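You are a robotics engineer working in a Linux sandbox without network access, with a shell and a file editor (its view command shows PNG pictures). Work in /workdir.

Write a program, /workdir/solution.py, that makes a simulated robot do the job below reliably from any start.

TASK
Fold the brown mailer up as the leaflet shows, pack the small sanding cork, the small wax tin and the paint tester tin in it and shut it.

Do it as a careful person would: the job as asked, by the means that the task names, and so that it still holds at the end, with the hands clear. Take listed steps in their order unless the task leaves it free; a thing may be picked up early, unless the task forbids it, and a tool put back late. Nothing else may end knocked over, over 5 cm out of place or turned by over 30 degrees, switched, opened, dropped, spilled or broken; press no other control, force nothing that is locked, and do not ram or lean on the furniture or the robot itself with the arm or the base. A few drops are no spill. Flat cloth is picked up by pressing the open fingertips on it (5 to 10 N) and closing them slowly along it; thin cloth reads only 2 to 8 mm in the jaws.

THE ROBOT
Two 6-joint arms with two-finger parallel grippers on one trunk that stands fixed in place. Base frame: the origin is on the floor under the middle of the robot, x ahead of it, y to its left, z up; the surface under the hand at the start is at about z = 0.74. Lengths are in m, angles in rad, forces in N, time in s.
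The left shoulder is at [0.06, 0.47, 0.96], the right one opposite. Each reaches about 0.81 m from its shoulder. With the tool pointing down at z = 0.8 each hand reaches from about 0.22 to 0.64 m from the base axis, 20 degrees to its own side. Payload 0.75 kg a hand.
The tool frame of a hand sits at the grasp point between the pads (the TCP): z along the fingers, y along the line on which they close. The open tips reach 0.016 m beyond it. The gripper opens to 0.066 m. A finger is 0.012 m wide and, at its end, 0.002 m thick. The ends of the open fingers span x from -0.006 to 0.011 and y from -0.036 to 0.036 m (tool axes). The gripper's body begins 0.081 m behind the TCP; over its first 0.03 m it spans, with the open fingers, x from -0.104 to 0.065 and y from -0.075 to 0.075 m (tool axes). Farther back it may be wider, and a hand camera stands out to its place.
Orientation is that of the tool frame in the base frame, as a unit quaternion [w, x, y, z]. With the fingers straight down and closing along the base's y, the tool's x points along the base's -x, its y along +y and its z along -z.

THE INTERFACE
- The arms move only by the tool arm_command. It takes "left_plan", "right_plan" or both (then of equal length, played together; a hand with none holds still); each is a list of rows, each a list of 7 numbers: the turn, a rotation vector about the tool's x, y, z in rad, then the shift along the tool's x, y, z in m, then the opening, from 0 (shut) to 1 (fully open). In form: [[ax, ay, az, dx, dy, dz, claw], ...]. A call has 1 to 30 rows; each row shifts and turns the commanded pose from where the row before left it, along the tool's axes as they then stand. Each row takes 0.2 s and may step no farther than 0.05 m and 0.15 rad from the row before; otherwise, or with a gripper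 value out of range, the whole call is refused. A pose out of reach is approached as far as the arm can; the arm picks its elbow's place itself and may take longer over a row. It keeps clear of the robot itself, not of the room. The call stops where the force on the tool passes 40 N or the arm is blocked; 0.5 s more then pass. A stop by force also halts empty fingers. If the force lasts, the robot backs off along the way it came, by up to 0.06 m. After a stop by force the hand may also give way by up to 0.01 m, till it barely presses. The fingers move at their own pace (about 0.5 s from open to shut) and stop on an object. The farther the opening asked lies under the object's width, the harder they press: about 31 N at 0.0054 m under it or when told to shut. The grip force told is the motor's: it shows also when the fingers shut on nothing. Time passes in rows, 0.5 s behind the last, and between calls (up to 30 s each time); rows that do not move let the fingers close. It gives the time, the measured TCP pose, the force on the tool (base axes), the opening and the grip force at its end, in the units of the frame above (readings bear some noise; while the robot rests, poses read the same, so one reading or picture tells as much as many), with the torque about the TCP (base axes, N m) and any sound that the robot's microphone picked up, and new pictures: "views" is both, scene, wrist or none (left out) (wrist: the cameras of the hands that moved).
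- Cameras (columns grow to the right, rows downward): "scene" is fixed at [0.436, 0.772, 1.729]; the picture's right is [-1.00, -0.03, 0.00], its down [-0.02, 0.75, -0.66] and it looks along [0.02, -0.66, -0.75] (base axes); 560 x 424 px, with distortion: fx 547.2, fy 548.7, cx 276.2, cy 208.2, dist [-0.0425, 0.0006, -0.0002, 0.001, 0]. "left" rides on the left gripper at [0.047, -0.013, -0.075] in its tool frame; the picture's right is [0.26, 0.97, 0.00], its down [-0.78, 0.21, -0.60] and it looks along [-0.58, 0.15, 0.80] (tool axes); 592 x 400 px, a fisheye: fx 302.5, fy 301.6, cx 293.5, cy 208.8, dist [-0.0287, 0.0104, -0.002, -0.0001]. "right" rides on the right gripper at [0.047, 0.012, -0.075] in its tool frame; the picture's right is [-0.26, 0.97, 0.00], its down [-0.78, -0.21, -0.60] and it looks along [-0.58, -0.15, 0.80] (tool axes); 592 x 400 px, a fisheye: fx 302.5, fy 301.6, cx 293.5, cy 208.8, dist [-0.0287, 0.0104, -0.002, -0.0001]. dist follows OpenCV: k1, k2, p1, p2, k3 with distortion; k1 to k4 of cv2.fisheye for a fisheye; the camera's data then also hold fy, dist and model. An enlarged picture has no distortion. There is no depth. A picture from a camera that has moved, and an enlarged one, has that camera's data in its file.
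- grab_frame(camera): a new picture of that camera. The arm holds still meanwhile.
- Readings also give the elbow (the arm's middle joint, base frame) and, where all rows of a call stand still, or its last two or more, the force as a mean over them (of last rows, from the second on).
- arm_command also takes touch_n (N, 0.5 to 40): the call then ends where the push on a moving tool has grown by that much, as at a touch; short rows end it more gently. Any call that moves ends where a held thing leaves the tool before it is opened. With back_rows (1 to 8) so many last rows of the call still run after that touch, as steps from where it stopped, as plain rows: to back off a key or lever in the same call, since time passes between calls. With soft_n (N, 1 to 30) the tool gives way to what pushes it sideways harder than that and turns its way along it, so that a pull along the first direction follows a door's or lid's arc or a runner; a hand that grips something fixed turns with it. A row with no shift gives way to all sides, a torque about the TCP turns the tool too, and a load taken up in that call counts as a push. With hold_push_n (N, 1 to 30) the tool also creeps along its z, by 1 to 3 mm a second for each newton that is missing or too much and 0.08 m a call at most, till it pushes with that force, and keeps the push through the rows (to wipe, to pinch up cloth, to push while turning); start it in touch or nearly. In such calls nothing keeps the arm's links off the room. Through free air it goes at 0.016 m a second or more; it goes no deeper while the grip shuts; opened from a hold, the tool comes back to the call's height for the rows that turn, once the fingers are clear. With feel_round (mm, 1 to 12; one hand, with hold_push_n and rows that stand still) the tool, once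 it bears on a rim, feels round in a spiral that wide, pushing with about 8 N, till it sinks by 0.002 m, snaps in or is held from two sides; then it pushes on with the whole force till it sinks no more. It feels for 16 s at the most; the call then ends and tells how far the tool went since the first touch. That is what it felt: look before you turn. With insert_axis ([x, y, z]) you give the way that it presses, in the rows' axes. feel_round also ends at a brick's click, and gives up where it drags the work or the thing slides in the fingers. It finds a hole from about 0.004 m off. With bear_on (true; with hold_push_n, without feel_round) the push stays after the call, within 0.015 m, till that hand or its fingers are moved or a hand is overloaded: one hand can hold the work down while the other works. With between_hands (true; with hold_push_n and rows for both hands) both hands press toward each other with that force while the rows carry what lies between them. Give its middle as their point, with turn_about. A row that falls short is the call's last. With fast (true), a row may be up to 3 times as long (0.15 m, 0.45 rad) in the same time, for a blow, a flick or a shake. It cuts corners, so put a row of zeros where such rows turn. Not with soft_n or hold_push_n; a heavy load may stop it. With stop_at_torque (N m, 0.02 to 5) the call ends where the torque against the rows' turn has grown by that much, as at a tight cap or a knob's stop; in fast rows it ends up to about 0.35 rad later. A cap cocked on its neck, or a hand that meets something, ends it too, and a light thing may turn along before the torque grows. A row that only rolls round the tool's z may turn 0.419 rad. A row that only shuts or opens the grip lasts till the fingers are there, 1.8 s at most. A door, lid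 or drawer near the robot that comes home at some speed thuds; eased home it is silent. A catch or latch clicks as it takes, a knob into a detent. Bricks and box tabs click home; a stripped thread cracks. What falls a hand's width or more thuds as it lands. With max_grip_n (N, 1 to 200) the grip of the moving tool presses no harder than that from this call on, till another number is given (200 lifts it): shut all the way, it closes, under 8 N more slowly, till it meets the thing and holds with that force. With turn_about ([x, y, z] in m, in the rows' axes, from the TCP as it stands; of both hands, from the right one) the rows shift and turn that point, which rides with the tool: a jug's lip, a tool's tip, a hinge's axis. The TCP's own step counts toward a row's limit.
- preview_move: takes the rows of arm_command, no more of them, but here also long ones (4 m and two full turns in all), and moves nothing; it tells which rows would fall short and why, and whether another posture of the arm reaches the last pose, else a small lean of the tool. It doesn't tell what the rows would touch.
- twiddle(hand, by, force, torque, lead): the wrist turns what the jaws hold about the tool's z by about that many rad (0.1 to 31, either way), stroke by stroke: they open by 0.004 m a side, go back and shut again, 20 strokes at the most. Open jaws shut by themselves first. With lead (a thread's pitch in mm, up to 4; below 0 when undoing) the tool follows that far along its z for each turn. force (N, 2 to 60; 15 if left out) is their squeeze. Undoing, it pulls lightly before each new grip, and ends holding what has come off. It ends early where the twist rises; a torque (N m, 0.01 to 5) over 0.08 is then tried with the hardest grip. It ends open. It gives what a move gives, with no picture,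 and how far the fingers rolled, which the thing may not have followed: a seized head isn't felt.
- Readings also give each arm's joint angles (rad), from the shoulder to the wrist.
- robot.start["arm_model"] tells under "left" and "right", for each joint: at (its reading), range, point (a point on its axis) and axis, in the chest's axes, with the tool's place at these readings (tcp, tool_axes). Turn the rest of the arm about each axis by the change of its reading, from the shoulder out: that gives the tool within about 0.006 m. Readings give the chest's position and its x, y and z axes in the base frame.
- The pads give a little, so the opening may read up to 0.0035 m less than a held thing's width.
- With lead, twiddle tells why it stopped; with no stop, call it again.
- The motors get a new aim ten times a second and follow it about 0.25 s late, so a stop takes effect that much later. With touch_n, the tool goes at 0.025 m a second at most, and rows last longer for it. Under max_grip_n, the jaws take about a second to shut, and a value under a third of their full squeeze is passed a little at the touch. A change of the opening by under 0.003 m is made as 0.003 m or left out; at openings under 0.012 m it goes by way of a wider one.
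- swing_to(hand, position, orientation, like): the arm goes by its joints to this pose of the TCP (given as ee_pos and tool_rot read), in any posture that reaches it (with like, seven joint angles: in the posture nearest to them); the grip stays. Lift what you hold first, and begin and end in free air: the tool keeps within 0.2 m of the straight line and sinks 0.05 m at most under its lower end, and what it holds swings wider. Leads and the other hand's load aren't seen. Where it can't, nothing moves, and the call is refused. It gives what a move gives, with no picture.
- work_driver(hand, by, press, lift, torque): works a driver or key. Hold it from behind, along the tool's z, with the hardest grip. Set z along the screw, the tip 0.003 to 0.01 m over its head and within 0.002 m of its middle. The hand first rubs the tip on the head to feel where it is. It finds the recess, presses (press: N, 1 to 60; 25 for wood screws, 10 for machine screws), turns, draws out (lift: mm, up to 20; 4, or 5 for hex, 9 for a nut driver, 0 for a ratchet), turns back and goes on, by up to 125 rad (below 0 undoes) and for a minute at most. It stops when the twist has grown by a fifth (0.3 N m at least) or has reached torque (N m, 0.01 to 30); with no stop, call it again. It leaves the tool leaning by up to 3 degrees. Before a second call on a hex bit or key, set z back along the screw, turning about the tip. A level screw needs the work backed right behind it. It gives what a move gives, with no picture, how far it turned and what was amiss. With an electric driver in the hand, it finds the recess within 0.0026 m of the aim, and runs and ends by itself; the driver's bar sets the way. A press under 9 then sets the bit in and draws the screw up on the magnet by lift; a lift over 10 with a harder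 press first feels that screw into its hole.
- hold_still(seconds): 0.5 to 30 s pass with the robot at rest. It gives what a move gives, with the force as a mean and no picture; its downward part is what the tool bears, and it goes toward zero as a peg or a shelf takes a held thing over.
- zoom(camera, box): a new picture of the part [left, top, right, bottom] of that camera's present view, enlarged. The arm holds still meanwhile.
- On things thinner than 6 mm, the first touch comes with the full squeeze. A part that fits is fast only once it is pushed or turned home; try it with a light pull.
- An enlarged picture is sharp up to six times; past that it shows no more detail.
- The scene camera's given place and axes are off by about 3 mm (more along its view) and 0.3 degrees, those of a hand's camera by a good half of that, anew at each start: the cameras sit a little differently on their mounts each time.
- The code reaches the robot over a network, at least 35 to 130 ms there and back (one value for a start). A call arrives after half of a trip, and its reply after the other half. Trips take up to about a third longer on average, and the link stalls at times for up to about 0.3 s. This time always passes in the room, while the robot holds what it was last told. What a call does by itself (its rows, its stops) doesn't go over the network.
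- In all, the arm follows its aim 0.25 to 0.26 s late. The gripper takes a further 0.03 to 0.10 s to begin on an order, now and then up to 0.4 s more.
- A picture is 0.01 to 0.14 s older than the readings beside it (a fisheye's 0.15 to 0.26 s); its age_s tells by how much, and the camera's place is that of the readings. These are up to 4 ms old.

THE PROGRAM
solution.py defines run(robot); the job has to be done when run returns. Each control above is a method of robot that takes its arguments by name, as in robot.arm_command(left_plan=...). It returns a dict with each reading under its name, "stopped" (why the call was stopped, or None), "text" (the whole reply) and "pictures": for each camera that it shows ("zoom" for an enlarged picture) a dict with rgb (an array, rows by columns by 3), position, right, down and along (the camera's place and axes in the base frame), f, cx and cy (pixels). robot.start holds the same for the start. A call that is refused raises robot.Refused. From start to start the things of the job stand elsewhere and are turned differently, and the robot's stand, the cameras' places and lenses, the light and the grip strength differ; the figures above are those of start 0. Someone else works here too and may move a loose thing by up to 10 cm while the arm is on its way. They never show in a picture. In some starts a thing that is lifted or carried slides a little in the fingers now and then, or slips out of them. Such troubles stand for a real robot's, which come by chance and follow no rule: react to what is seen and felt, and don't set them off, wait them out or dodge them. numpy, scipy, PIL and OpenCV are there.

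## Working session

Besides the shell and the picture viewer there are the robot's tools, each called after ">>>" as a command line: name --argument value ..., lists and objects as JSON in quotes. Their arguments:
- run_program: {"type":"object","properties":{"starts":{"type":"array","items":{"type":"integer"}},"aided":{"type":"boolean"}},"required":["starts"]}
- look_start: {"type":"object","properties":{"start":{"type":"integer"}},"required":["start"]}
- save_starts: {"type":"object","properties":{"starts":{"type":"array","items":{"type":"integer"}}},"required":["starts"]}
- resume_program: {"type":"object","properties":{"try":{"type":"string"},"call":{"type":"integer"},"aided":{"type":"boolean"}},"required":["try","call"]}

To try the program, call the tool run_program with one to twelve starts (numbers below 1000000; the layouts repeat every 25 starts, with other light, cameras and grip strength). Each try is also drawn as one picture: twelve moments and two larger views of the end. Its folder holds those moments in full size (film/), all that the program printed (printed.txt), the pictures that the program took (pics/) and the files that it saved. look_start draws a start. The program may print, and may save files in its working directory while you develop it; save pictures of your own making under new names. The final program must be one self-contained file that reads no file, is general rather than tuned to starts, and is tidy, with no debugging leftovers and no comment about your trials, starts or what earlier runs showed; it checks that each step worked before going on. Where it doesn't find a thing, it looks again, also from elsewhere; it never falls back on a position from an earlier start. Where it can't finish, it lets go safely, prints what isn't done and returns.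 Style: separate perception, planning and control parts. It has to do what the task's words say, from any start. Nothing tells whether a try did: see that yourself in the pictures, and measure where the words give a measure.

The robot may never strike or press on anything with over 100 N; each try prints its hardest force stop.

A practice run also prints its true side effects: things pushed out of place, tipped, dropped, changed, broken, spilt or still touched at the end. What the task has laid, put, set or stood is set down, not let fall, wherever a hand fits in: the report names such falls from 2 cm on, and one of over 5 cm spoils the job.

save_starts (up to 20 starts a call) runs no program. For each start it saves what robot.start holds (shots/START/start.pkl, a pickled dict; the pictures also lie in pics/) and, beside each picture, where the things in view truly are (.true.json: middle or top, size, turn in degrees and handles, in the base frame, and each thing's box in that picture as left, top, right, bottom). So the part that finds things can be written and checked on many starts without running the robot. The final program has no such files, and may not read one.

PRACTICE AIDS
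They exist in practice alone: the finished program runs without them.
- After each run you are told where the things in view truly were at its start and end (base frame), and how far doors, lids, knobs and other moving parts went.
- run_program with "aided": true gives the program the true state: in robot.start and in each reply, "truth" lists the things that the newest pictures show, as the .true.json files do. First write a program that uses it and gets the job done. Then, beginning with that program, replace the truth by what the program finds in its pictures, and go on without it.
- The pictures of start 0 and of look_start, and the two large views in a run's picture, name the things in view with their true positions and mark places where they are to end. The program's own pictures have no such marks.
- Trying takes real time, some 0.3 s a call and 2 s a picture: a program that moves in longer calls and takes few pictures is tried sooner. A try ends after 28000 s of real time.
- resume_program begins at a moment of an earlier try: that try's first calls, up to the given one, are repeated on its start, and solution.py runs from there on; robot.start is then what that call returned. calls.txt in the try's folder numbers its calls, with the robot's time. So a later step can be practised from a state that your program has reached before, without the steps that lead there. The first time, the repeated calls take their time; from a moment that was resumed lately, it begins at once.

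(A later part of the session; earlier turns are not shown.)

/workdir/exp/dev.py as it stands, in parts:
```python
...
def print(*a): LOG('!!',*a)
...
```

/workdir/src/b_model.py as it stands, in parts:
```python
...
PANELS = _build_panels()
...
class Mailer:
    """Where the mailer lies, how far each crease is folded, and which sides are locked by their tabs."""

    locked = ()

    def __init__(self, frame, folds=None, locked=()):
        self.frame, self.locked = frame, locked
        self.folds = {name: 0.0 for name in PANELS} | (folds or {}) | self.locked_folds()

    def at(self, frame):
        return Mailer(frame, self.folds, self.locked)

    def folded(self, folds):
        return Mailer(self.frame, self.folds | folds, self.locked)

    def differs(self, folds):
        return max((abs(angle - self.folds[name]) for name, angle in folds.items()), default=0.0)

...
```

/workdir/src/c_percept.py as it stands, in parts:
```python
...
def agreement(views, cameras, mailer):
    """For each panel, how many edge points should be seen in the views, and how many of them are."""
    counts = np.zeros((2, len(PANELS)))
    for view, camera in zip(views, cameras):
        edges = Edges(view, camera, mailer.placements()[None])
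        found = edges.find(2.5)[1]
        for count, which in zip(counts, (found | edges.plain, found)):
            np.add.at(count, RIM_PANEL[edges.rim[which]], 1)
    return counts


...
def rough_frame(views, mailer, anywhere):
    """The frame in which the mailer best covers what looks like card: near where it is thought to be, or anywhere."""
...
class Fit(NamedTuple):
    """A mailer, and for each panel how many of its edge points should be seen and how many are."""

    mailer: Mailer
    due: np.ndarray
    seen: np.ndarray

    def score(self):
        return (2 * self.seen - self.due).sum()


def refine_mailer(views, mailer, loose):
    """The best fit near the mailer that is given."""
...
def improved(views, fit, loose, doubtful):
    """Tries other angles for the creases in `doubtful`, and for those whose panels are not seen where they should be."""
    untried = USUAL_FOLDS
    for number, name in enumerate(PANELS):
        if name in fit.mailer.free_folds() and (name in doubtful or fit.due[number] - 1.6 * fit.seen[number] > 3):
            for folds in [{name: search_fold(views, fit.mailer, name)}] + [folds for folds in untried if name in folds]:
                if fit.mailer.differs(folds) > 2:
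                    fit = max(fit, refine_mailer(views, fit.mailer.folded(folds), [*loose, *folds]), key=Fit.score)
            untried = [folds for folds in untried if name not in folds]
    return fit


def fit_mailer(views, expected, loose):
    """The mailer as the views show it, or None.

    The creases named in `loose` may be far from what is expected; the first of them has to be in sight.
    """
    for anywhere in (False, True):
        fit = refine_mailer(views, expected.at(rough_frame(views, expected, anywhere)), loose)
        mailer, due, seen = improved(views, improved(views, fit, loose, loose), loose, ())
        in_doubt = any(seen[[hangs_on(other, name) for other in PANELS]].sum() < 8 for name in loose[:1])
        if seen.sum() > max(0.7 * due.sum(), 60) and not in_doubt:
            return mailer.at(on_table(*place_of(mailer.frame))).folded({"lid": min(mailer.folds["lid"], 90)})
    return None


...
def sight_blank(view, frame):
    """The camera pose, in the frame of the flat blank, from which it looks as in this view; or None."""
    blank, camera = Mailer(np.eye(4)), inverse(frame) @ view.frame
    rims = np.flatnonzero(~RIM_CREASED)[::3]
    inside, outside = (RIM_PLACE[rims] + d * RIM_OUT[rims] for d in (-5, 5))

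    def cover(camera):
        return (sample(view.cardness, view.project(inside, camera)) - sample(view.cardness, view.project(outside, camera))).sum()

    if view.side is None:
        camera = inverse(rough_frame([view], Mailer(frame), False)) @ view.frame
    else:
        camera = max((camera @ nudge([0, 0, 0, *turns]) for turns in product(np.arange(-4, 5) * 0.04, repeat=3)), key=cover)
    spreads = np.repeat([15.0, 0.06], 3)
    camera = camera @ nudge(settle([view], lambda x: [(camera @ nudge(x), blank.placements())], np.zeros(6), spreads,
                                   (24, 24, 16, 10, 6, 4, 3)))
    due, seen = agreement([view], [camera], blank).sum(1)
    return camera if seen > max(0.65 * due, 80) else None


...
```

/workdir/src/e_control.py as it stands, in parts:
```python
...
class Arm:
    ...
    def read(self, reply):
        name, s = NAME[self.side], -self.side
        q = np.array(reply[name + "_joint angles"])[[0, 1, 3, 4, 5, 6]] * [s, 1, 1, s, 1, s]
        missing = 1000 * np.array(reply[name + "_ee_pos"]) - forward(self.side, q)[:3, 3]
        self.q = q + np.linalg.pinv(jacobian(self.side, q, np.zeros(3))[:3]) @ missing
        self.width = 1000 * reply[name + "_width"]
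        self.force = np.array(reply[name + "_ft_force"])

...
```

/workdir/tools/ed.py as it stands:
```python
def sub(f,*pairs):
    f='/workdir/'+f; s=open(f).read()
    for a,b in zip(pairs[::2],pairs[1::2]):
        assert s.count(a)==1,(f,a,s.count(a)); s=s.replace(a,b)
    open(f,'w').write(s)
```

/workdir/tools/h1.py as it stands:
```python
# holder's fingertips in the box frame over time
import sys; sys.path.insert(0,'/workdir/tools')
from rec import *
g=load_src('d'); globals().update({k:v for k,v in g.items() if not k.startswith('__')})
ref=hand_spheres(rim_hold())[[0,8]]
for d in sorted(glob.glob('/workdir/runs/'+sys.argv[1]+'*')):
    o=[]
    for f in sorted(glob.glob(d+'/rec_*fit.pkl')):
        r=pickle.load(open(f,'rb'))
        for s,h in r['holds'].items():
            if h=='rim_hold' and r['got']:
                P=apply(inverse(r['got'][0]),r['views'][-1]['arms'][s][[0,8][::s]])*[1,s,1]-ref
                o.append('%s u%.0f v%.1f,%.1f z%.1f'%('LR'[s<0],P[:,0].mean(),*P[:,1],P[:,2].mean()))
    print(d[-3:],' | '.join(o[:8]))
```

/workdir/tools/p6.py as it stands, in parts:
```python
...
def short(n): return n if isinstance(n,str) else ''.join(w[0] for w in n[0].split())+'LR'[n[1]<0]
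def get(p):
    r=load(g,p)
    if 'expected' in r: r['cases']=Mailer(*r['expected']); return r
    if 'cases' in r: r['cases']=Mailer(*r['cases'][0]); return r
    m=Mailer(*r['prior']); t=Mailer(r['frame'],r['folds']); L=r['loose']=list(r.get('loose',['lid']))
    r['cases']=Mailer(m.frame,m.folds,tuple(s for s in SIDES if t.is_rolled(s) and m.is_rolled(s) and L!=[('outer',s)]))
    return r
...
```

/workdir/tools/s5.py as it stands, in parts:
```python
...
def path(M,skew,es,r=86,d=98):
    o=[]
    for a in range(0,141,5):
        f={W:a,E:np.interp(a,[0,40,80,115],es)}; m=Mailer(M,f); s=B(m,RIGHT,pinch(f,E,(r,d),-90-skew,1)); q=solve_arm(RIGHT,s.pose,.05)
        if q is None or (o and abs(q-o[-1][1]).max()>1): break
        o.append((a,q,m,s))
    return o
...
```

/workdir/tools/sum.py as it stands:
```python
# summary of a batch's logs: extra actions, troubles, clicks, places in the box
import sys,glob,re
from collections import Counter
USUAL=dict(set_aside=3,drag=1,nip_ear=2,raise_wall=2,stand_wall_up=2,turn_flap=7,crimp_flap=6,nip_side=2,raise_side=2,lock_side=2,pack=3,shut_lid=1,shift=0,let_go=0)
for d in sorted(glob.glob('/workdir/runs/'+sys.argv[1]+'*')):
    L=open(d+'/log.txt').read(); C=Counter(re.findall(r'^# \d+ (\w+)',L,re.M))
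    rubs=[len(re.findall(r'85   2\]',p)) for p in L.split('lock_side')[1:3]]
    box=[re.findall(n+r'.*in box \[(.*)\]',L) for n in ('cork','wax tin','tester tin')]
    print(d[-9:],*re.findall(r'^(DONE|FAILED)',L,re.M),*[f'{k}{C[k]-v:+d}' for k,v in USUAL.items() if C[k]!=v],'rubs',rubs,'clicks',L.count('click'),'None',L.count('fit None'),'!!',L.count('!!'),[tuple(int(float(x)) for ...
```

```bash
cd /workdir && python3 tools/h1.py 068 && grep -n "shut_lid" runs/068_start140/log.txt && awk '/shut_lid/{f=1} f' runs/068_start140/log.txt | cut -c1-170 | head -75
```

```text
126 L u-4 v2.4,4.5 z-2.4 | L u-5 v2.2,5.0 z-2.5 | L u-5 v2.0,5.0 z-2.7 | R u-4 v2.8,4.9 z-1.6 | R u-5 v2.9,5.4 z-1.7 | R u-6 v2.4,5.4 z-1.8 | R u-6 v2.9,6.6 z-1.7
127 
128 L u-3 v1.4,3.1 z-0.6 | L u-3 v0.9,2.7 z-0.7 | L u-3 v2.3,4.8 z-2.5 | R u-1 v1.1,2.8 z-0.9 | R u-3 v1.8,3.8 z-2.6 | R u-3 v1.6,4.3 z-2.6 | R u-3 v1.5,4.6 z-2.7
130 L u-2 v1.5,2.8 z-1.0 | L u-3 v2.1,5.1 z-2.8 | L u-3 v3.0,6.3 z-2.8 | R u-2 v1.5,3.9 z-2.8 | R u-4 v1.7,4.3 z-3.2 | R u-3 v1.6,4.4 z-3.2 | R u-4 v0.7,4.0 z-3.1
131 L u-4 v1.1,2.4 z-0.3 | L u-6 v2.1,4.4 z-2.4 | L u-6 v2.3,5.5 z-2.5 | R u-2 v1.3,2.7 z-2.0 | R u-2 v1.1,2.5 z-2.0 | R u-1 v1.1,2.7 z-2.0 | R u-3 v1.2,4.2 z-3.2
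132 L u-2 v-0.4,0.9 z-1.0 | L u-2 v-0.7,0.5 z-1.2 | L u-2 v0.2,1.6 z-1.1 | R u0 v0.4,1.1 z-0.6 | R u-1 v1.2,2.0 z-2.0 | R u-1 v1.5,2.5 z-2.0 | R u-2 v1.4,4.2 z-3.3
135 L u-3 v-1.0,-0.1 z-0.3 | L u-4 v-1.2,0.4 z-0.7 | L u-4 v-1.1,0.5 z-0.8 | R u-2 v0.9,2.3 z-0.7 | R u-2 v1.0,1.6 z-1.2 | R u-2 v1.2,1.8 z-1.3 | R u-3 v0.8,1.9 z-1.6
137 L u-3 v-0.3,1.3 z-1.1 | L u-3 v-0.2,1.6 z-1.2 | L u-3 v-0.4,1.5 z-1.2 | R u-2 v-1.2,-0.6 z-0.4 | R u-1 v-0.3,0.1 z-0.9 | R u-1 v0.2,1.4 z-1.7 | R u-3 v0.6,2.3 z-2.8
139 L u-4 v0.9,2.5 z-0.4 | L u-3 v1.0,2.7 z-0.7 | L u-2 v1.5,3.4 z-0.7 | R u-2 v-0.1,1.6 z-1.1 | R u-3 v1.4,2.3 z-2.0 | R u-3 v1.8,2.9 z-2.0 | R u-3 v1.7,3.6 z-2.5
140 L u-3 v1.1,2.5 z-0.3 | L u-3 v0.4,1.9 z-0.5 | L u-3 v1.1,2.8 z-0.5 | R u-2 v2.0,3.0 z-1.7 | R u-2 v2.9,3.8 z-2.2 | R u-3 v7.2,9.4 z-9.9 | R u-37 v13.8,16.1 z-29.4 | R u-44 v15.2,17.8 z-31.0
141 L u-3 v1.2,2.8 z-0.0 | L u-5 v1.8,4.4 z-2.1 | L u-6 v2.1,5.1 z-2.3 | R u-0 v-1.1,-0.1 z0.4 | R u-0 v-0.5,0.5 z0.3 | R u-1 v-0.4,0.9 z0.4 | R u-1 v-0.9,0.8 z0.2
143 L u-2 v0.3,0.8 z0.0 | L u-3 v1.5,2.5 z-0.8 | L u-2 v1.8,2.9 z-0.9 | R u-2 v0.8,2.5 z-0.4 | R u-2 v0.1,1.6 z-0.5 | R u-2 v0.9,2.5 z-0.8 | R u-3 v1.5,3.7 z-2.3
148:# 578 shut_lid | t 985 real 1804  
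185:# 695 shut_lid | t 1218 real 2293  
# 578 shut_lid | t 985 real 1804  
# 578 turn_flap -1 ('wing', -1) rim_hold 122 6 | t 985 real 1804  
    581 l [-10  83  65] m [-1  0  1] f [ 1 -2 -5] w50 oL=90 
    588 r [ 56 106 114] m [ 1 -2  0] f [-2  2  1] w2 lid=-1 
    589 r [ 31  62 115] m [0 0 1] f [-2  2  1] w2 wR=121 
    591 r [ 29  88 115] m [ 0 -1  0] f [ 0  0 -1] w2 wR=68 
# 597 crimp_flap -1 ('wing', -1) rim_hold | t 1018 real 1895  
    600 r [ 44  61 115] m [-1 -1  1] f [-1 -1 -1] w34 lid=1 wR=126 box 419 33 743 yaw -91 tilt 1
    601 r [ 55  44 114] m [-1 -1  1] f [ 0 -2 -2] w9 lid=-2 wR=170 
    603 r [ 53 106 114] m [2 1 0] f [-1  0  0] w29 wR=94 box 419 33 741 yaw -91 tilt 0
    ?? 608 fit [0.5 1.3 0.1] wR 86/94
# 608 turn_flap 1 ('wing', 1) rim_hold 122 6 | t 1033 real 1941  
    ?? 616 fit [-1.  -0.7  0.2] wR 89/94
    627 l [ 32  62 115] m [0 0 0] f [-1  1  1] w2 wL=121 
    629 l [ 29  88 115] m [-1  0  0] f [ 1 -1 -3] w2 wL=68 
# 635 crimp_flap 1 ('wing', 1) rim_hold | t 1074 real 2031  
    638 l [ 44  61 115] m [ 1 -2  2] f [-3  1  2] w34 lid=-0 wL=127 
    639 l [ 55  44 114] m [-1 -1  1] f [-1 -1  0] w9 wL=170 beR=90 
    641 l [ 53 105 114] m [0 1 0] f [0 0 1] w28 wL=94 
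# 646 turn_flap 1 tuck rim_hold 95 10 | t 1089 real 2066  
    649 l [ 58  57 193] m [-1 -1  0] f [-1  2  1] w24 tR=81 box 417 37 741 yaw -91 tilt 0
    650 l [ 58  57 193] m [ 1 -2  0] f [-2  2  1] w2 lid=-2 
    651 l [ 28  57 162] m [ 0  1 -1] f [ 1 -1 -1] w2 lid=12 tuck=77 box 449 38 742 yaw -91 tilt 1
    653 l [ 34  57 182] m [ 3  3 -1] f [-1  0  2] w2 lid=5 tuck=44 box 437 39 742 yaw -90 tilt 0
    654 l [ 37  60 181] m [ 1  0 -1] f [-2  2  2] w24 lid=1 
    655 l [ 25 117 212] m [1 0 1] f [0 0 0] w24 back=91 
# 659 turn_flap 1 tuck rim_hold 95 10 | t 1125 real 2135  
    662 l [ 26  57 185] m [ 2  0 -1] f [-3  3  2] w2 tuck=42 
    663 l [ 17  57 158] m [0 0 1] f [-1  1  1] w2 lid=8 tuck=89 box 444 39 742 yaw -90 tilt 0
    665 l [ 22  57 180] m [ 3  1 -1] f [ 0 -1 -1] w2 lid=4 tuck=51 box 442 40 742 yaw -90 tilt 0
    666 l [ 25  58 179] m [2 0 0] f [-1  1  1] w24 lid=1 
    675 l [-40   0  82] m [ 0 -1  1] f [-1  1  1] w20 front=91 lid=75 tuck=55 box 448 39 741 yaw -92 tilt 0
    676 l [-33   0  62] m [-2 -3  3] f [  2  -2 -11] w0 lid=87 tuck=35 wL=93 wR=91 box 453 38 741 yaw -92 tilt 0
    678 l [-20   0 104] m [ 0  0 -1] f [-1  2  3] w0 lid=63 tuck=44 
    679 l [-21  13 196] m [ 1  2 -1] f [ 1 -2 -1] w0 lid=54 
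    ?? 689 fit [-0.7 -0.1 -0.3] lid 58/54 tuck 39/44 wL 104/93
    ?? 695 fit [ 0.5 -0.1 -0.3] lid 58/54 tuck 40/44 wR 95/91
# 695 shut_lid | t 1218 real 2293  
# 695 shift | t 1218 real 2293  
    697 l [-54  35  35] m [1 0 0] f [ 1 -1 -1] w26 lid=82 tuck=58 wL=91 box 490 1 741 yaw -96 tilt 0
    698 l [-54  35  35] m [ 2 -1 -1] f [-2  2  3] w0 lid=54 tuck=55 
    ?? 708 fit [-0.8 -0.3 -0. ] wL 97/91
# 708 shift | t 1239 real 2323  
    710 l [-54  35  35] m [-3 -1 -1] f [ 1  0 -1] w26 lid=82 tuck=62 box 520 -34 741 yaw -99 tilt 0
    711 l [-54  35  35] m [-1 -2 -1] f [-3  3  2] w0 lid=70 
    712 l [-54  35  35] m [ 1 -1  0] f [-2  3  1] w0 lid=54 tuck=55 
    ?? 720 fit [-0.4  0.9 -0.5] lid 58/54 wL 103/91 wR 106/91
# 720 shift | t 1254 real 2357  
    722 r [-54  35  35] m [-1 -1  0] f [0 0 0] w26 lid=84 tuck=60 iR=98 box 540 8 741 yaw -82 tilt 0
    723 r [-54  35  35] m [ 0 -2  0] f [-2  3  1] w0 lid=74 
    724 r [-54  35  35] m [ 0  0 -2] f [-2  2  4] w0 lid=54 tuck=55 
    ?? 732 fit [ 0.5  0.4 -0.4] wL 104/90 wR 106/91
# 732 shift | t 1276 real 2406  
    734 l [-54  35  35] m [-1 -1  3] f [ 1 -2 -1] w26 lid=84 tuck=68 box 571 -15 741 yaw -84 tilt 0
    735 l [-54  35  35] m [-1 -2  2] f [0 1 0] w0 lid=76 tuck=64 
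    736 l [-54  35  35] m [ 1  0 -1] f [ 0  0 -1] w0 lid=54 tuck=55 tL=82 
    ?? 744 fit [-0.6  0.7 -0.1] wL 104/90 wR 96/91
# 744 shift | t 1299 real 2448  
    746 l [-54  35  35] m [-1 -1 -2] f [-1  1  1] w26 lid=84 tuck=66 iL=97 wL=89 box 602 -42 741 yaw -87 tilt 0
    747 l [-54  35  35] m [ 0 -2 -2] f [-1  2  3] w0 lid=74 tuck=64 
    748 l [-54  35  35] m [ 1 -1 -1] f [-1  2  5] w0 tuck=55 
    750 l [-53  34  38] m [ 1 -1  0] f [-1  1  2] w26 lid=54 
    ?? 756 fit [-0.1 -1.2  0.1] wL 104/89 wR 96/91
# 756 shift | t 1323 real 2487  
    758 r [-54  35  35] m [-2 -1 -1] f [1 0 0] w26 lid=84 tuck=63 wR=90 box 637 -11 741 yaw -90 tilt 0
    759 r [-54  35  35] m [-1 -2  0] f [0 1 0] w0 lid=72 tuck=62 
    760 r [-54  35  35] m [0 0 0] f [ 1 -2 -2] w0 lid=54 tuck=55 
    ?? 768 fit [ 0.5  0.6 -0.6] wL 104/89 wR 95/90
# 768 shift | t 1344 real 2523  
    770 l [-54  35  35] m [6 2 9] f [ 5 -5 -8] w26 lid=85 tuck=61 box 664 -47 741 yaw -92 tilt 0
    771 l [-54  35  35] m [ 0  0 -4] f [-3  2  2] w0 lid=54 tuck=55 
    775 l [-54  70 118] m [-2  1 -3] f [ 3 -3 -3] w26  
    ?? 780 fit [ 0.2 -0.8 -0.7] wL 104/89 wR 95/90
# 780 shift | t 1367 real 2557  
    782 r [-54  35  35] m [-1  0  1] f [ 5 -4 -3] w26 lid=85 tuck=60 box 699 -16 741 yaw -95 tilt 0
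```

```bash
cd /workdir && awk '/shut_lid/{f=1} f' runs/068_start141/log.txt | cut -c1-170 | head -60; cat tools/clear.py; cat tools/ed.py
```

```text
# 591 shut_lid | t 982 real 1965  
# 591 turn_flap -1 ('wing', -1) rim_hold 122 6 | t 982 real 1965  
    601 r [ 56 106 114] m [ 1 -1  0] f [-2  2  1] w2 lid=-1 
    602 r [ 31  62 115] m [0 1 1] f [0 0 0] w2 wR=122 
    604 r [ 29  88 115] m [0 0 1] f [ 0  0 -1] w2 wR=68 
# 610 crimp_flap -1 ('wing', -1) rim_hold | t 1014 real 2044  
    613 r [ 44  61 115] m [-3 -3  1] f [ 1 -2  0] w33 wR=127 
    614 r [ 55  44 114] m [ 0 -1  2] f [ 2 -4 -2] w7 wR=172 box 423 31 743 yaw -90 tilt 1
    616 r [ 53 106 114] m [ 2 -1 -1] f [-1  1  2] w28 wR=92 box 423 31 741 yaw -90 tilt 0
# 621 turn_flap 1 ('wing', 1) rim_hold 122 6 | t 1029 real 2079  
    640 l [ 32  62 115] m [1 1 2] f [0 0 0] w2 wL=121 
    642 l [ 30  88 115] m [1 0 1] f [ 3 -3 -4] w2 wL=68 
# 648 crimp_flap 1 ('wing', 1) rim_hold | t 1068 real 2173  
    651 l [ 44  61 115] m [-1 -7  2] f [-2  2  2] w30 wL=133 box 423 31 743 yaw -90 tilt 1
    652 l [ 55  44 114] m [-1 -3  2] f [ 0 -2 -1] w10 wL=170 
    654 l [ 53 105 114] m [0 0 0] f [-1  1  1] w29 wL=92 box 423 31 741 yaw -90 tilt 0
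# 659 turn_flap 1 tuck rim_hold 95 10 | t 1083 real 2212  
    663 l [ 60  57 193] m [2 0 0] f [-2  1  1] w2 lid=-2 
    664 l [ 29  57 162] m [-1 -1  1] f [ 2 -2 -3] w2 lid=0 tuck=92 
    666 l [ 36  57 183] m [ 0 -1  0] f [-1  1  1] w2 tuck=52 
    676 l [-40   0  82] m [ 0 -1  1] f [0 0 2] w20 lid=75 tuck=101 
    677 l [-33   0  62] m [-4 -1 -4] f [ 0  0 -3] w0 lid=91 tuck=88 feR=91 box 425 32 741 yaw -92 tilt 0
    680 l [-22  13 195] m [-2  0 -1] f [-1  2  3] w0 back=91 
    681 r [-12  82  64] m [0 0 1] f [ 2 -2 -1] w50 feR=90 tR=83 iR=96 
DONE 690 1167 real 2392  
# offline clearance checker
import glob
exec(''.join(open(f).read() for f in sorted(glob.glob('/workdir/src/*.py'))))
from scipy.spatial import ConvexHull
import itertools
np.set_printoptions(precision=1,suppress=True,linewidth=200)
class Hull:
    def __init__(s,pts,d=6):
        pts=np.array(pts,float); h=ConvexHull(pts); s.eq=np.unique(np.round(h.equations,5),axis=0); P=[pts]
        for t in h.simplices:
            for a,b in ((0,1),(1,2),(0,2)):
                a,b=pts[t[a]],pts[t[b]]; P.append(np.linspace(a,b,int(np.linalg.norm(a-b)/d)+2))
        P=np.vstack(P); _,i=np.unique(np.round(P/(d*.6)),axis=0,return_index=True); s.P=np.vstack([pts,P[i]]); s.c=pts.mean(0); s.r=np.linalg.norm(pts-s.c,axis=1).max(); s.pts=pts; s.tri=h.simplices
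    def sd(s,P): return (P@s.eq[:,:3].T+s.eq[:,3]).max(1)
def box(x,y,z): return list(itertools.product(x,y,z))
_sec=[(16,(-2.5,8.5),(0,2)),(2.5,(-7,11),(.3,7)),(-32,(-21,18),(4,22.3)),(-55,(-28,28),(6.5,26)),(-77,(-28,28),(6.5,26))]
FING={j:[Hull(box(a[1],np.array(a[2])*j,[a[0]])+box(b[1],np.array(b[2])*j,[b[0]]),4) for a,b in zip(_sec,_sec[1:])] for j in (1,-1)}
BODY={s:dict(rail=Hull(box((-19,19),(-75,75),(-100,-77))),body=Hull(box((-30,30),(-33,33),(-225,-100)),10),d405=Hull(box((-115,-65),(-25,25),(-140,-96))),brk=Hull(box((-70,-19),(-10,10),(-125,-100))),cam=Hull(box((40,65),(-12.5*s-14,-12.5*s+14),(-92,-70))+box([19],(-8,8),(-100,-85)))) for s in SIDES}
FORE=Hull(box((-28,28),(-28,28),(-300,0)),14)
PH={n:Hull([(*p,z) for p in P.polygon for z in (0,CARD)],4) for n,P in PANELS.items()}
PLAT=Hull(box((0,180),(-600,600),(790,833)),15)
def hand_parts(side,step):
    T=step.pose; o=[(('tip' if i==0 else 'fing')+'+-'[j<0],h,T@pose(p=(0,j*step.opening/2,0))) for j in (1,-1) for i,h in enumerate(FING[j])]
    o+=[(n,h,T) for n,h in BODY[side].items()]
    q=solve_arm(side,T)
    if q is not None: o.append(('fore',FORE,pose(_rz(q[0])@_ry(q[1]+q[2]),apply(T,[0,0,-200]))))
    return o
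def nm(n): return n if isinstance(n,str) else n[0].replace(' ','_')+'LR'[n[1]<0]
def card_parts(m): return [(nm(n),PH[n],m.frame@m.placement(n)) for n in PANELS]
def dist(A,B,lim):
    out={}
    for na,ha,Ta in A:
        for nb,hb,Tb in B:
            T=inverse(Tb)@Ta
            if hb.sd(apply(T,ha.c)[None])[0]-ha.r>lim: continue
            d=hb.sd(apply(T,ha.P)).min()
            if d>lim: continue
            d2=ha.sd(apply(inverse(T),hb.P)).min(); d=min(d,d2) if min(d,d2)<0 else max(d,d2)
            if d<lim: out[na,nb]=min(d,out.get((na,nb),99))
    return out
def check(title,frames,lim=8,skip=(),quiet=False):
    "frames: list of (mailer,{side:step in base frame})"
    worst={}; Q={s:[] for s in SIDES}
    def put(k,d,i):
        if d<worst.get(k,(99,))[0]: worst[k]=(d,i)
    for i,(m,st) in enumerate(frames):
        C=card_parts(m); H={s:hand_parts(s,t) for s,t in st.items()}
        for s in H:
            L='LR'[s<0]; q=solve_arm(s,st[s].pose)
            if q is None: put((L,'UNREACH'),-99,i)
            else: Q[s].append(np.r_[np.linalg.norm(apply(st[s].pose,[0,0,-200])-shoulder(s)),np.degrees(q[3:])])
            for (a,b),d in dist(H[s],C,lim).items():
                if not (a.startswith('tip') and b in skip): put((L+a,b),d,i)
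            for (a,b),d in dist(H[s],[('plat',PLAT,np.eye(4))],25).items(): put((L+a,b),d-15,i)
            for n,h,T in H[s]:
                z=apply(T,h.pts)[:,2].min()-TABLE_Z
                if z<lim and not n.startswith('tip'): put((L+n,'table'),z,i)
        if len(H)==2:
            for (a,b),d in dist(H[LEFT],H[RIGHT],lim+10).items(): put(('L'+a,'R'+b),d-10,i)
    if not quiet:
        print('##',title,*[f"| {'LR'[s<0]} reach {np.max(q,0)[0]:.0f} q345 {np.min(q,0)[1:].round()}..{np.max(q,0)[1:].round()}" for s,q in Q.items() if q])
        print('   ',', '.join(f'{a}/{b} {d:.0f}@{i}' for (a,b),(d,i) in sorted(worst.items(),key=lambda t:t[1])[:12]))
    return worst,Q
def sub(f,*pairs):
    f='/workdir/'+f; s=open(f).read()
    for a,b in zip(pairs[::2],pairs[1::2]):
        assert s.count(a)==1,(f,a,s.count(a)); s=s.replace(a,b)
    open(f,'w').write(s)
```

```bash
cd /workdir && cat tools/p6.py && python3 tools/sum.py 068 && nproc && grep -n "??" runs/068_start127/log.txt | tail -12 | cut -c1-150; grep -h "??" runs/068_start*/log.txt | grep -o "[a-zA-Z]* -\?[0-9]*/-\?[0-9]*" | awk '{split($2,a,"/"); d=a[1]-a[2]; if(d<0)d=-d; if(d>12) print $0}' | sort | uniq -c | sort -k2 | tr '\n' ';' | sed 's/  */ /g'
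```

```text
# evaluate fit_mailer on recordings: p6.py RUNPREFIX[:from[:to]]...
import os; os.environ['OMP_NUM_THREADS']='1'; os.environ['OPENBLAS_NUM_THREADS']='1'
import sys,time; sys.path.insert(0,'/workdir/tools')
from rec import *
from multiprocessing import Pool
g=load_src(); globals().update({k:v for k,v in g.items() if not k.startswith('__')})
np.set_printoptions(precision=1,suppress=True,linewidth=200)
def short(n): return n if isinstance(n,str) else ''.join(w[0] for w in n[0].split())+'LR'[n[1]<0]
def get(p):
    r=load(g,p)
    if 'expected' in r: r['cases']=Mailer(*r['expected']); return r
    if 'cases' in r: r['cases']=Mailer(*r['cases'][0]); return r
    m=Mailer(*r['prior']); t=Mailer(r['frame'],r['folds']); L=r['loose']=list(r.get('loose',['lid']))
    r['cases']=Mailer(m.frame,m.folds,tuple(s for s in SIDES if t.is_rolled(s) and m.is_rolled(s) and L!=[('outer',s)]))
    return r
def one(p):
    r=get(p); t=time.time(); m=fit_mailer(r['views'],r['cases'],r['loose']); t=time.time()-t
    if m is None: return p,None,None,t
    e=place_of(m.frame)-place_of(r['frame']); e[2]=wrap(e[2])
    return p,e,{k:(m.folds[k],r['folds'][k],k in r['loose']) for k in PANELS},t
if __name__=='__main__':
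  ALL={}
  for arg in sys.argv[1:]:
   a,lo,hi=(arg.split(':')+['','',''])[:3]
   for d in sorted(glob.glob('/workdir/runs/'+a+'*')):
    with Pool(2) as P: R=P.map(one,[f for f in sorted(glob.glob(d+'/rec_*fit.pkl')) if int(lo or 0)<=int(f[-12:-8])<=int(hi or 9999)],1)
    E=np.array([e for _,e,_,_ in R if e is not None]); mid=np.median(E,0)
    print('==',d[-12:],len(R),'gauge',mid,'sd',E.std(0),'%.1fs max %.1f'%(np.mean([r[3] for r in R]),max([r[3] for r in R],default=0)),flush=True)
    for p,e,f,t in R:
        if e is None: print('  ',p[-12:-8],'NONE'); continue
        for k,(a,b,l) in f.items(): ALL.setdefault(short(k),[]).append(a-b)
        bad=' '.join(f'{short(k)}{"*"*l}={a:.0f}({b:.0f})' for k,(a,b,l) in f.items() if abs(a-b)>(3 if k in('front','back','lid') else 14 if k[0] in('top','inner') else 5))
        if bad or (abs(e-mid)>[2,2,1.2]).any(): print('  ',p[-12:-8],e-mid,bad)
  print(*[f'{k}:{np.median(v):.1f}/{np.percentile(np.abs(v),90):.1f}' for k,v in ALL.items()])
_start126 DONE drag+1 rubs [0, 1] clicks 4 None 0 !! 0 [(7, -45, 12), (-21, 46, 13), (25, 7, 16)]
_start127 FAILED drag+1 turn_flap-3 crimp_flap-2 lock_side+4 pack-3 shut_lid-1 rubs [0, 1] clicks 4 None 0 !! 0 []
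_start128 DONE drag+1 rubs [0, 0] clicks 4 None 0 !! 0 [(6, -46, 12), (-19, 46, 13), (25, 8, 16)]
_start130 DONE drag+1 shift+1 rubs [0, 0] clicks 4 None 0 !! 0 [(3, -46, 12), (-22, 46, 13), (25, 8, 16)]
_start131 DONE drag+1 rubs [1, 0] clicks 4 None 0 !! 0 [(8, -46, 12), (-20, 45, 13), (25, 8, 16)]
_start132 DONE drag+1 rubs [0, 0] clicks 4 None 0 !! 0 [(5, -47, 12), (-20, 46, 13), (23, 8, 16)]
_start135 DONE set_aside+1 drag+1 let_go+1 rubs [1, 0] clicks 4 None 0 !! 1 [(4, -46, 12), (-16, 45, 13), (24, 7, 16)]
_start137 DONE rubs [1, 0] clicks 4 None 0 !! 0 [(5, -46, 12), (-21, 45, 13), (24, 7, 16)]
_start139 DONE set_aside+1 drag+1 rubs [1, 0] clicks 4 None 0 !! 0 [(7, -46, 12), (-18, 45, 13), (23, 7, 16)]
_start140 FAILED turn_flap+1 shut_lid+1 shift+8 rubs [0, 0] clicks 4 None 3 !! 0 [(6, -46, 12), (-19, 47, 13), (26, 7, 16)]
_start141 DONE drag+1 rubs [1, 0] clicks 4 None 0 !! 0 [(6, -46, 12), (-17, 45, 13), (26, 8, 16)]
_start143 DONE drag+1 rubs [0, 1] clicks 4 None 0 !! 0 [(5, -46, 12), (-17, 46, 13), (25, 8, 16)]
2
168:    ?? 717 fit [-0.5 -0.3  0.7] tR 63/86
169:    ?? 723 fit [0.5 0.1 0.8] feR 95/90
171:    ?? 736 fit [-0.3  0.6  0.7] oR 94/90 tR 55/86
173:    ?? 755 fit [-0.6 -1.1  0.7] oR 94/90 tR 57/86
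174:    ?? 761 fit [0.5 0.2 0.8] tR 58/86
177:    ?? 769 fit [ 0.8  0.3 -0.1] iR 51/94
182:    ?? 803 fit [-0.3  0.3 -0.1] tR 58/85
183:    ?? 809 fit [ 0.4  0.3 -0.1] feR 94/90
184:    ?? 822 fit [-0.8 -0.2 -0.1] tR 62/85
185:    ?? 828 fit [ 0.7  0.1 -0.1] feR 96/90
186:    ?? 841 fit [-0.7 -0.3 -0.1] tR 62/85
187:    ?? 847 fit [ 0.5  0.3 -0. ] feR 94/90 tR 59/85
 1 iR 51/94; 1 iR 53/94; 1 iR 53/98; 1 iR 55/94; 1 tL 51/82; 1 tL 52/81; 1 tL 53/81; 1 tL 57/81; 1 tL 94/81; 2 tR 49/82; 1 tR 50/82; 1 tR 51/82; 1 tR 52/85; 1 tR 53/86; 1 tR 55/86; 1 tR 56/82; 1 tR 56/86; 2 tR 57/86; 1 tR 58/85; 2 tR 58/86; 2 tR 59/85; 2 tR 62/82; 3 tR 62/85; 1 tR 63/86; 1 tR 95/82; 1 tR 97/82; 3 wL 104/89; 2 wL 104/90; 2 wR 106/91;
```

```bash
cd /workdir && python3 - <<'E'
import sys; sys.path.insert(0,'tools')
from ed import sub
sub('src/c_percept.py','''                if fit.mailer.differs(folds) > 2:
                    fit = max(fit, refine_mailer(views, fit.mailer.folded(folds), [*loose, *folds]), key=Fit.score)
''','''                if fit.mailer.differs(folds) > 2:
                    other = refine_mailer(views, fit.mailer.folded(folds), [*loose, *folds])
                    if other.score() - fit.score() > fit.mailer.differs(other.mailer.folds) / 8:
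                        fit = other
''')
sub('src/b_model.py','''    locked = ()

    def __init__''','''    def __init__''')
E
grep -n "lock_side" runs/068_start127/log.txt | head -4; time python3 tools/p6.py 068_start127:480:680
```

```text
88:# 412 lock_side 1 | t 739 real 1229  
115:# 485 lock_side -1 | t 857 real 1518  
136:# 541 lock_side -1 | t 956 real 1756  
148:# 589 lock_side -1 | t 1042 real 1951  
== 068_start127 15 gauge [1.5 3.2 0.4] sd [0.3 0.5 0.4] 2.6s max 5.9
   0515 [ 0.  -0.1 -0.7] beR=85(91)
   0535 [-0.5 -0.7  0.3] feR=96(90) beR=80(90) tR*=62(82) iR*=47(98)
   0541 [-0.  -0.4  0.4] feR=97(90) beR=82(90) tR*=56(82) iR*=53(98)
   0549 [ 0.6  0.3 -0.2] feR=96(90) beR=81(90) tR=57(82) iR=53(98)
   0583 [-0.5 -0.7 -0.5] feR=96(90) beR=82(90) tR*=53(86) iR*=54(94)
   0589 [ 0.  -0.5 -0.5] feR=97(90) beR=82(90)
   0597 [0.1 0.4 0.1] feR=96(90) beR=82(90) tR=57(86) iR=55(94)
   0631 [-0.1  0.   0.3] beR=80(90) tR*=62(85) iR*=47(94)
   0637 [0.5 0.2 0.3] feR=95(90) beR=82(90)
   0650 [-0.2 -0.1  0.2] feR=96(90) beR=81(90) tR*=52(85) iR*=55(94)
   0656 [0.3 0.2 0.2] feR=95(90) beR=82(90) tR*=59(85) iR*=52(94)
   0664 [-0.5  0.6  0. ] feR=95(90) beR=82(90) tR=60(85) iR=53(94)
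floor:0.0/0.0 front:-1.4/1.8 back:0.4/0.8 lid:-0.2/0.9 tuck:-0.1/0.9 feL:0.1/0.1 beL:0.1/0.1 oL:0.0/0.0 tL:1.3/1.5 iL:-0.5/0.7 wL:-0.1/0.5 feR:5.9/7.0 beR:-7.9/8.8 oR:2.7/4.4 tR:-23.3/31.1 iR:-39.2/45.9 wR:0.1/0.4
real	0m22.114s
user	0m38.129s
sys	0m0.247s
```

```bash
cd /workdir && cat tools/p7.py; cat > /tmp/q1.py <<'E'
import sys; sys.argv=['x']; __name__='x'
exec(open('/workdir/tools/p6.py').read())
r=get('/workdir/runs/068_start127/rec_0535_fit.pkl'); V=r['views']; e=r['cases']; L=r['loose']
print(L)
f=refine_mailer(V,e.at(rough_frame(V,e,False)),L); f2=improved(V,f,L,L)
for x in (f,f2):
    print(x.score(),[(short(n),round(x.mailer.folds[n]),int(x.seen[i]),int(x.due[i])) for i,n in enumerate(PANELS) if short(n) in 'front back feR beR oR tR iR'.split()])
E
python3 /tmp/q1.py; python3 tools/p7.py 068_start127:0535
```

```text
# overlay of fits: p7.py RUN:NNNN ...
import sys; sys.path.insert(0,'/workdir/tools')
from p6 import *
ims=[]
for a in sys.argv[1:]:
    d,n=a.split(':'); r=get(sorted(glob.glob(f'/workdir/runs/*{d}/rec_{int(n):04d}_*.pkl'))[-1]); m=fit_mailer(r['views'],r['cases'],r['loose'])
    if m is None: print('NONE'); m=r['cases']
    t=refine_mailer(r['views'],Mailer(m.frame,r['folds'],m.locked),[]); f=refine_mailer(r['views'],m,[])
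    for tag,f in (('fit',f),('true',t)): print(a,tag,f.score(),*[f'{short(k)}={f.mailer.folds[k]:.0f}:{s:.0f}/{d:.0f}' for k,d,s in zip(PANELS,f.due,f.seen)])
    ims+=[overlay(g,v,m) for v in r['views']]
montage(ims,3 if len(ims)!=4 else 2)
[('outer', -1), ('top', -1), ('inner', -1)]
501.0 [('front', 88, 116, 139), ('back', 89, 0, 0), ('feR', 97, 17, 18), ('beR', 82, 20, 26), ('oR', 94, 63, 63), ('tR', 83, 36, 36), ('iR', 98, 15, 15)]
526.0 [('front', 88, 119, 141), ('back', 89, 0, 0), ('feR', 96, 13, 13), ('beR', 80, 18, 25), ('oR', 93, 63, 63), ('tR', 62, 13, 13), ('iR', 47, 71, 76)]
068_start127:0535 fit 523.0 floor=0:0/0 front=88:115/138 back=89:0/0 lid=0:0/0 tuck=-1:61/77 feL=90:14/14 beL=90:2/2 oL=90:96/99 tL=82:27/27 iL=98:6/6 wL=0:47/63 feR=96:13/13 beR=80:17/24 oR=92:63/63 tR=63:14/14 iR=47:71/76 wR=1:53/59
068_start127:0535 true 492.0 floor=0:0/0 front=88:114/138 back=89:0/0 lid=0:0/0 tuck=-1:61/77 feL=90:14/14 beL=90:2/2 oL=90:96/99 tL=82:27/27 iL=98:7/7 wL=-0:46/62 feR=87:19/23 beR=90:14/19 oR=94:63/63 tR=82:35/35 iR=98:16/16 wR=2:53/60
```

View /workdir/view/a.png

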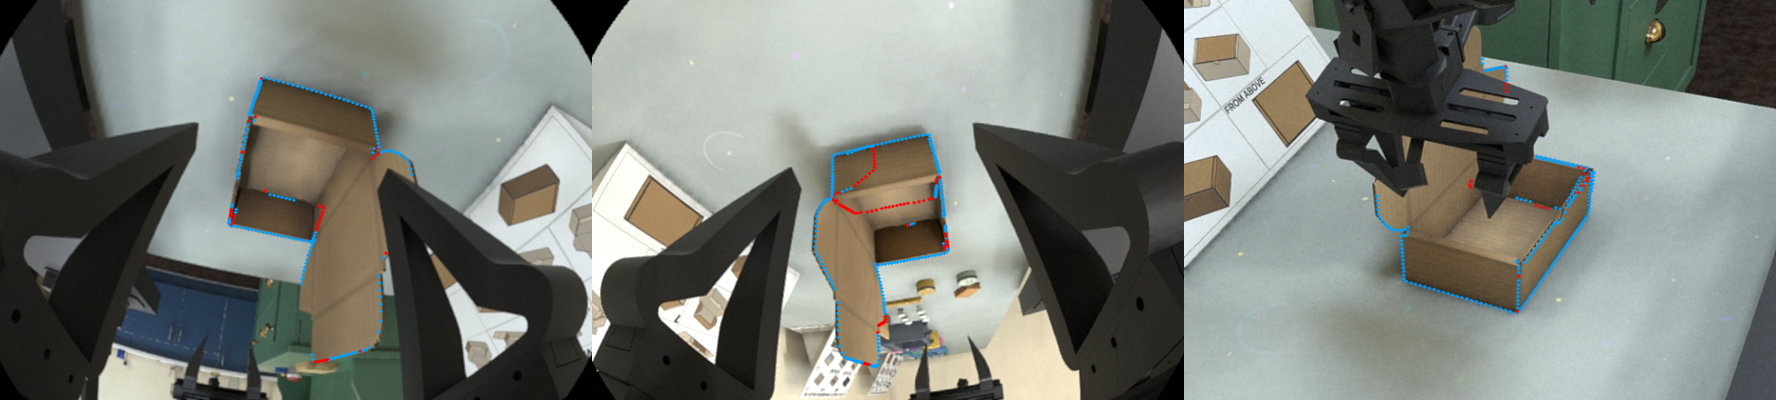

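```bash
cd /workdir && python3 - <<'E'
import sys; sys.path.insert(0,'tools')
from ed import sub
sub('src/c_percept.py','''                    other = refine_mailer(views, fit.mailer.folded(folds), [*loose, *folds])
                    if other.score() - fit.score() > fit.mailer.differs(other.mailer.folds) / 8:
                        fit = other
''','''                    fit = max(fit, refine_mailer(views, fit.mailer.folded(folds), [*loose, *folds]), key=Fit.score)
''','''    """For each panel, how many edge points should be seen in the views, and how many of them are."""
    counts = np.zeros((2, len(PANELS)))''','''    """For each panel: how many edge points should be seen in the views, how many are, and how many faint ones are missed."""
    counts = np.zeros((3, len(PANELS)))''',
'(found | edges.plain, found)):','(found | edges.plain, found, ~found & ~edges.plain)):',
'''    """A mailer, and for each panel how many of its edge points should be seen and how many are."""''','''    """A mailer and its agreement with the views."""''',
'''    seen: np.ndarray

    def score(self):
        return (2 * self.seen - self.due).sum()''','''    seen: np.ndarray
    missed: np.ndarray

    def score(self):
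        return (2 * self.seen - self.due - 0.6 * self.missed).sum()''',
'mailer, due, seen = improved','mailer, due, seen, _ = improved',
'due, seen = agreement([view]','due, seen, _ = agreement([view]')
E
python3 tools/p6.py 068_start127:480:680 | cut -c1-120
(python3 tools/p6.py 068_start126 068_start128 068_start130 068_start131 068_start132 068_start135 068_start137 068_start139 068_start140:0:700 068_start141 068_start143 059_start117 > /tmp/p6_new.txt 2>&1 &)
```

```text
== 068_start127 15 gauge [1.5 3.2 0.4] sd [0.3 0.5 0.4] 2.6s max 6.2
   0515 [ 0.  -0.1 -0.7] beR=85(91)
   0535 [-0.5 -0.7  0.3] feR=96(90) beR=80(90) tR*=62(82) iR*=47(98)
   0541 [ 0.  -0.4  0.4] feR=97(90) beR=81(90) tR*=101(82)
   0549 [ 0.6  0.3 -0.2] feR=96(90) beR=81(90) tR=57(82) iR=53(98)
   0583 [-0.5 -0.7 -0.5] feR=96(90) beR=82(90) tR*=53(86) iR*=54(94)
   0589 [-0.  -0.5 -0.4] feR=96(90) beR=82(90) tR*=101(86)
   0597 [0.1 0.4 0.1] feR=96(90) beR=82(90) tR=57(86) iR=55(94)
   0631 [-0.   0.   0.3] feR=95(90) beR=81(90) oR*=95(90)
   0637 [0.5 0.  0.3] feR=95(90) beR=83(90)
   0650 [-0.1 -0.   0.2] feR=96(90) beR=81(90)
   0656 [0.4 0.1 0.3] beR=82(90)
   0664 [-0.5  0.6  0. ] feR=95(90) beR=82(90) tR=60(85) iR=53(94)
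floor:0.0/0.0 front:-1.4/1.8 back:0.4/0.8 lid:-0.1/0.9 tuck:-0.1/0.7 feL:0.1/0.1 beL:0.1/0.1 oL:0.0/0.0 tL:1.3/1.5 iL:-0
```

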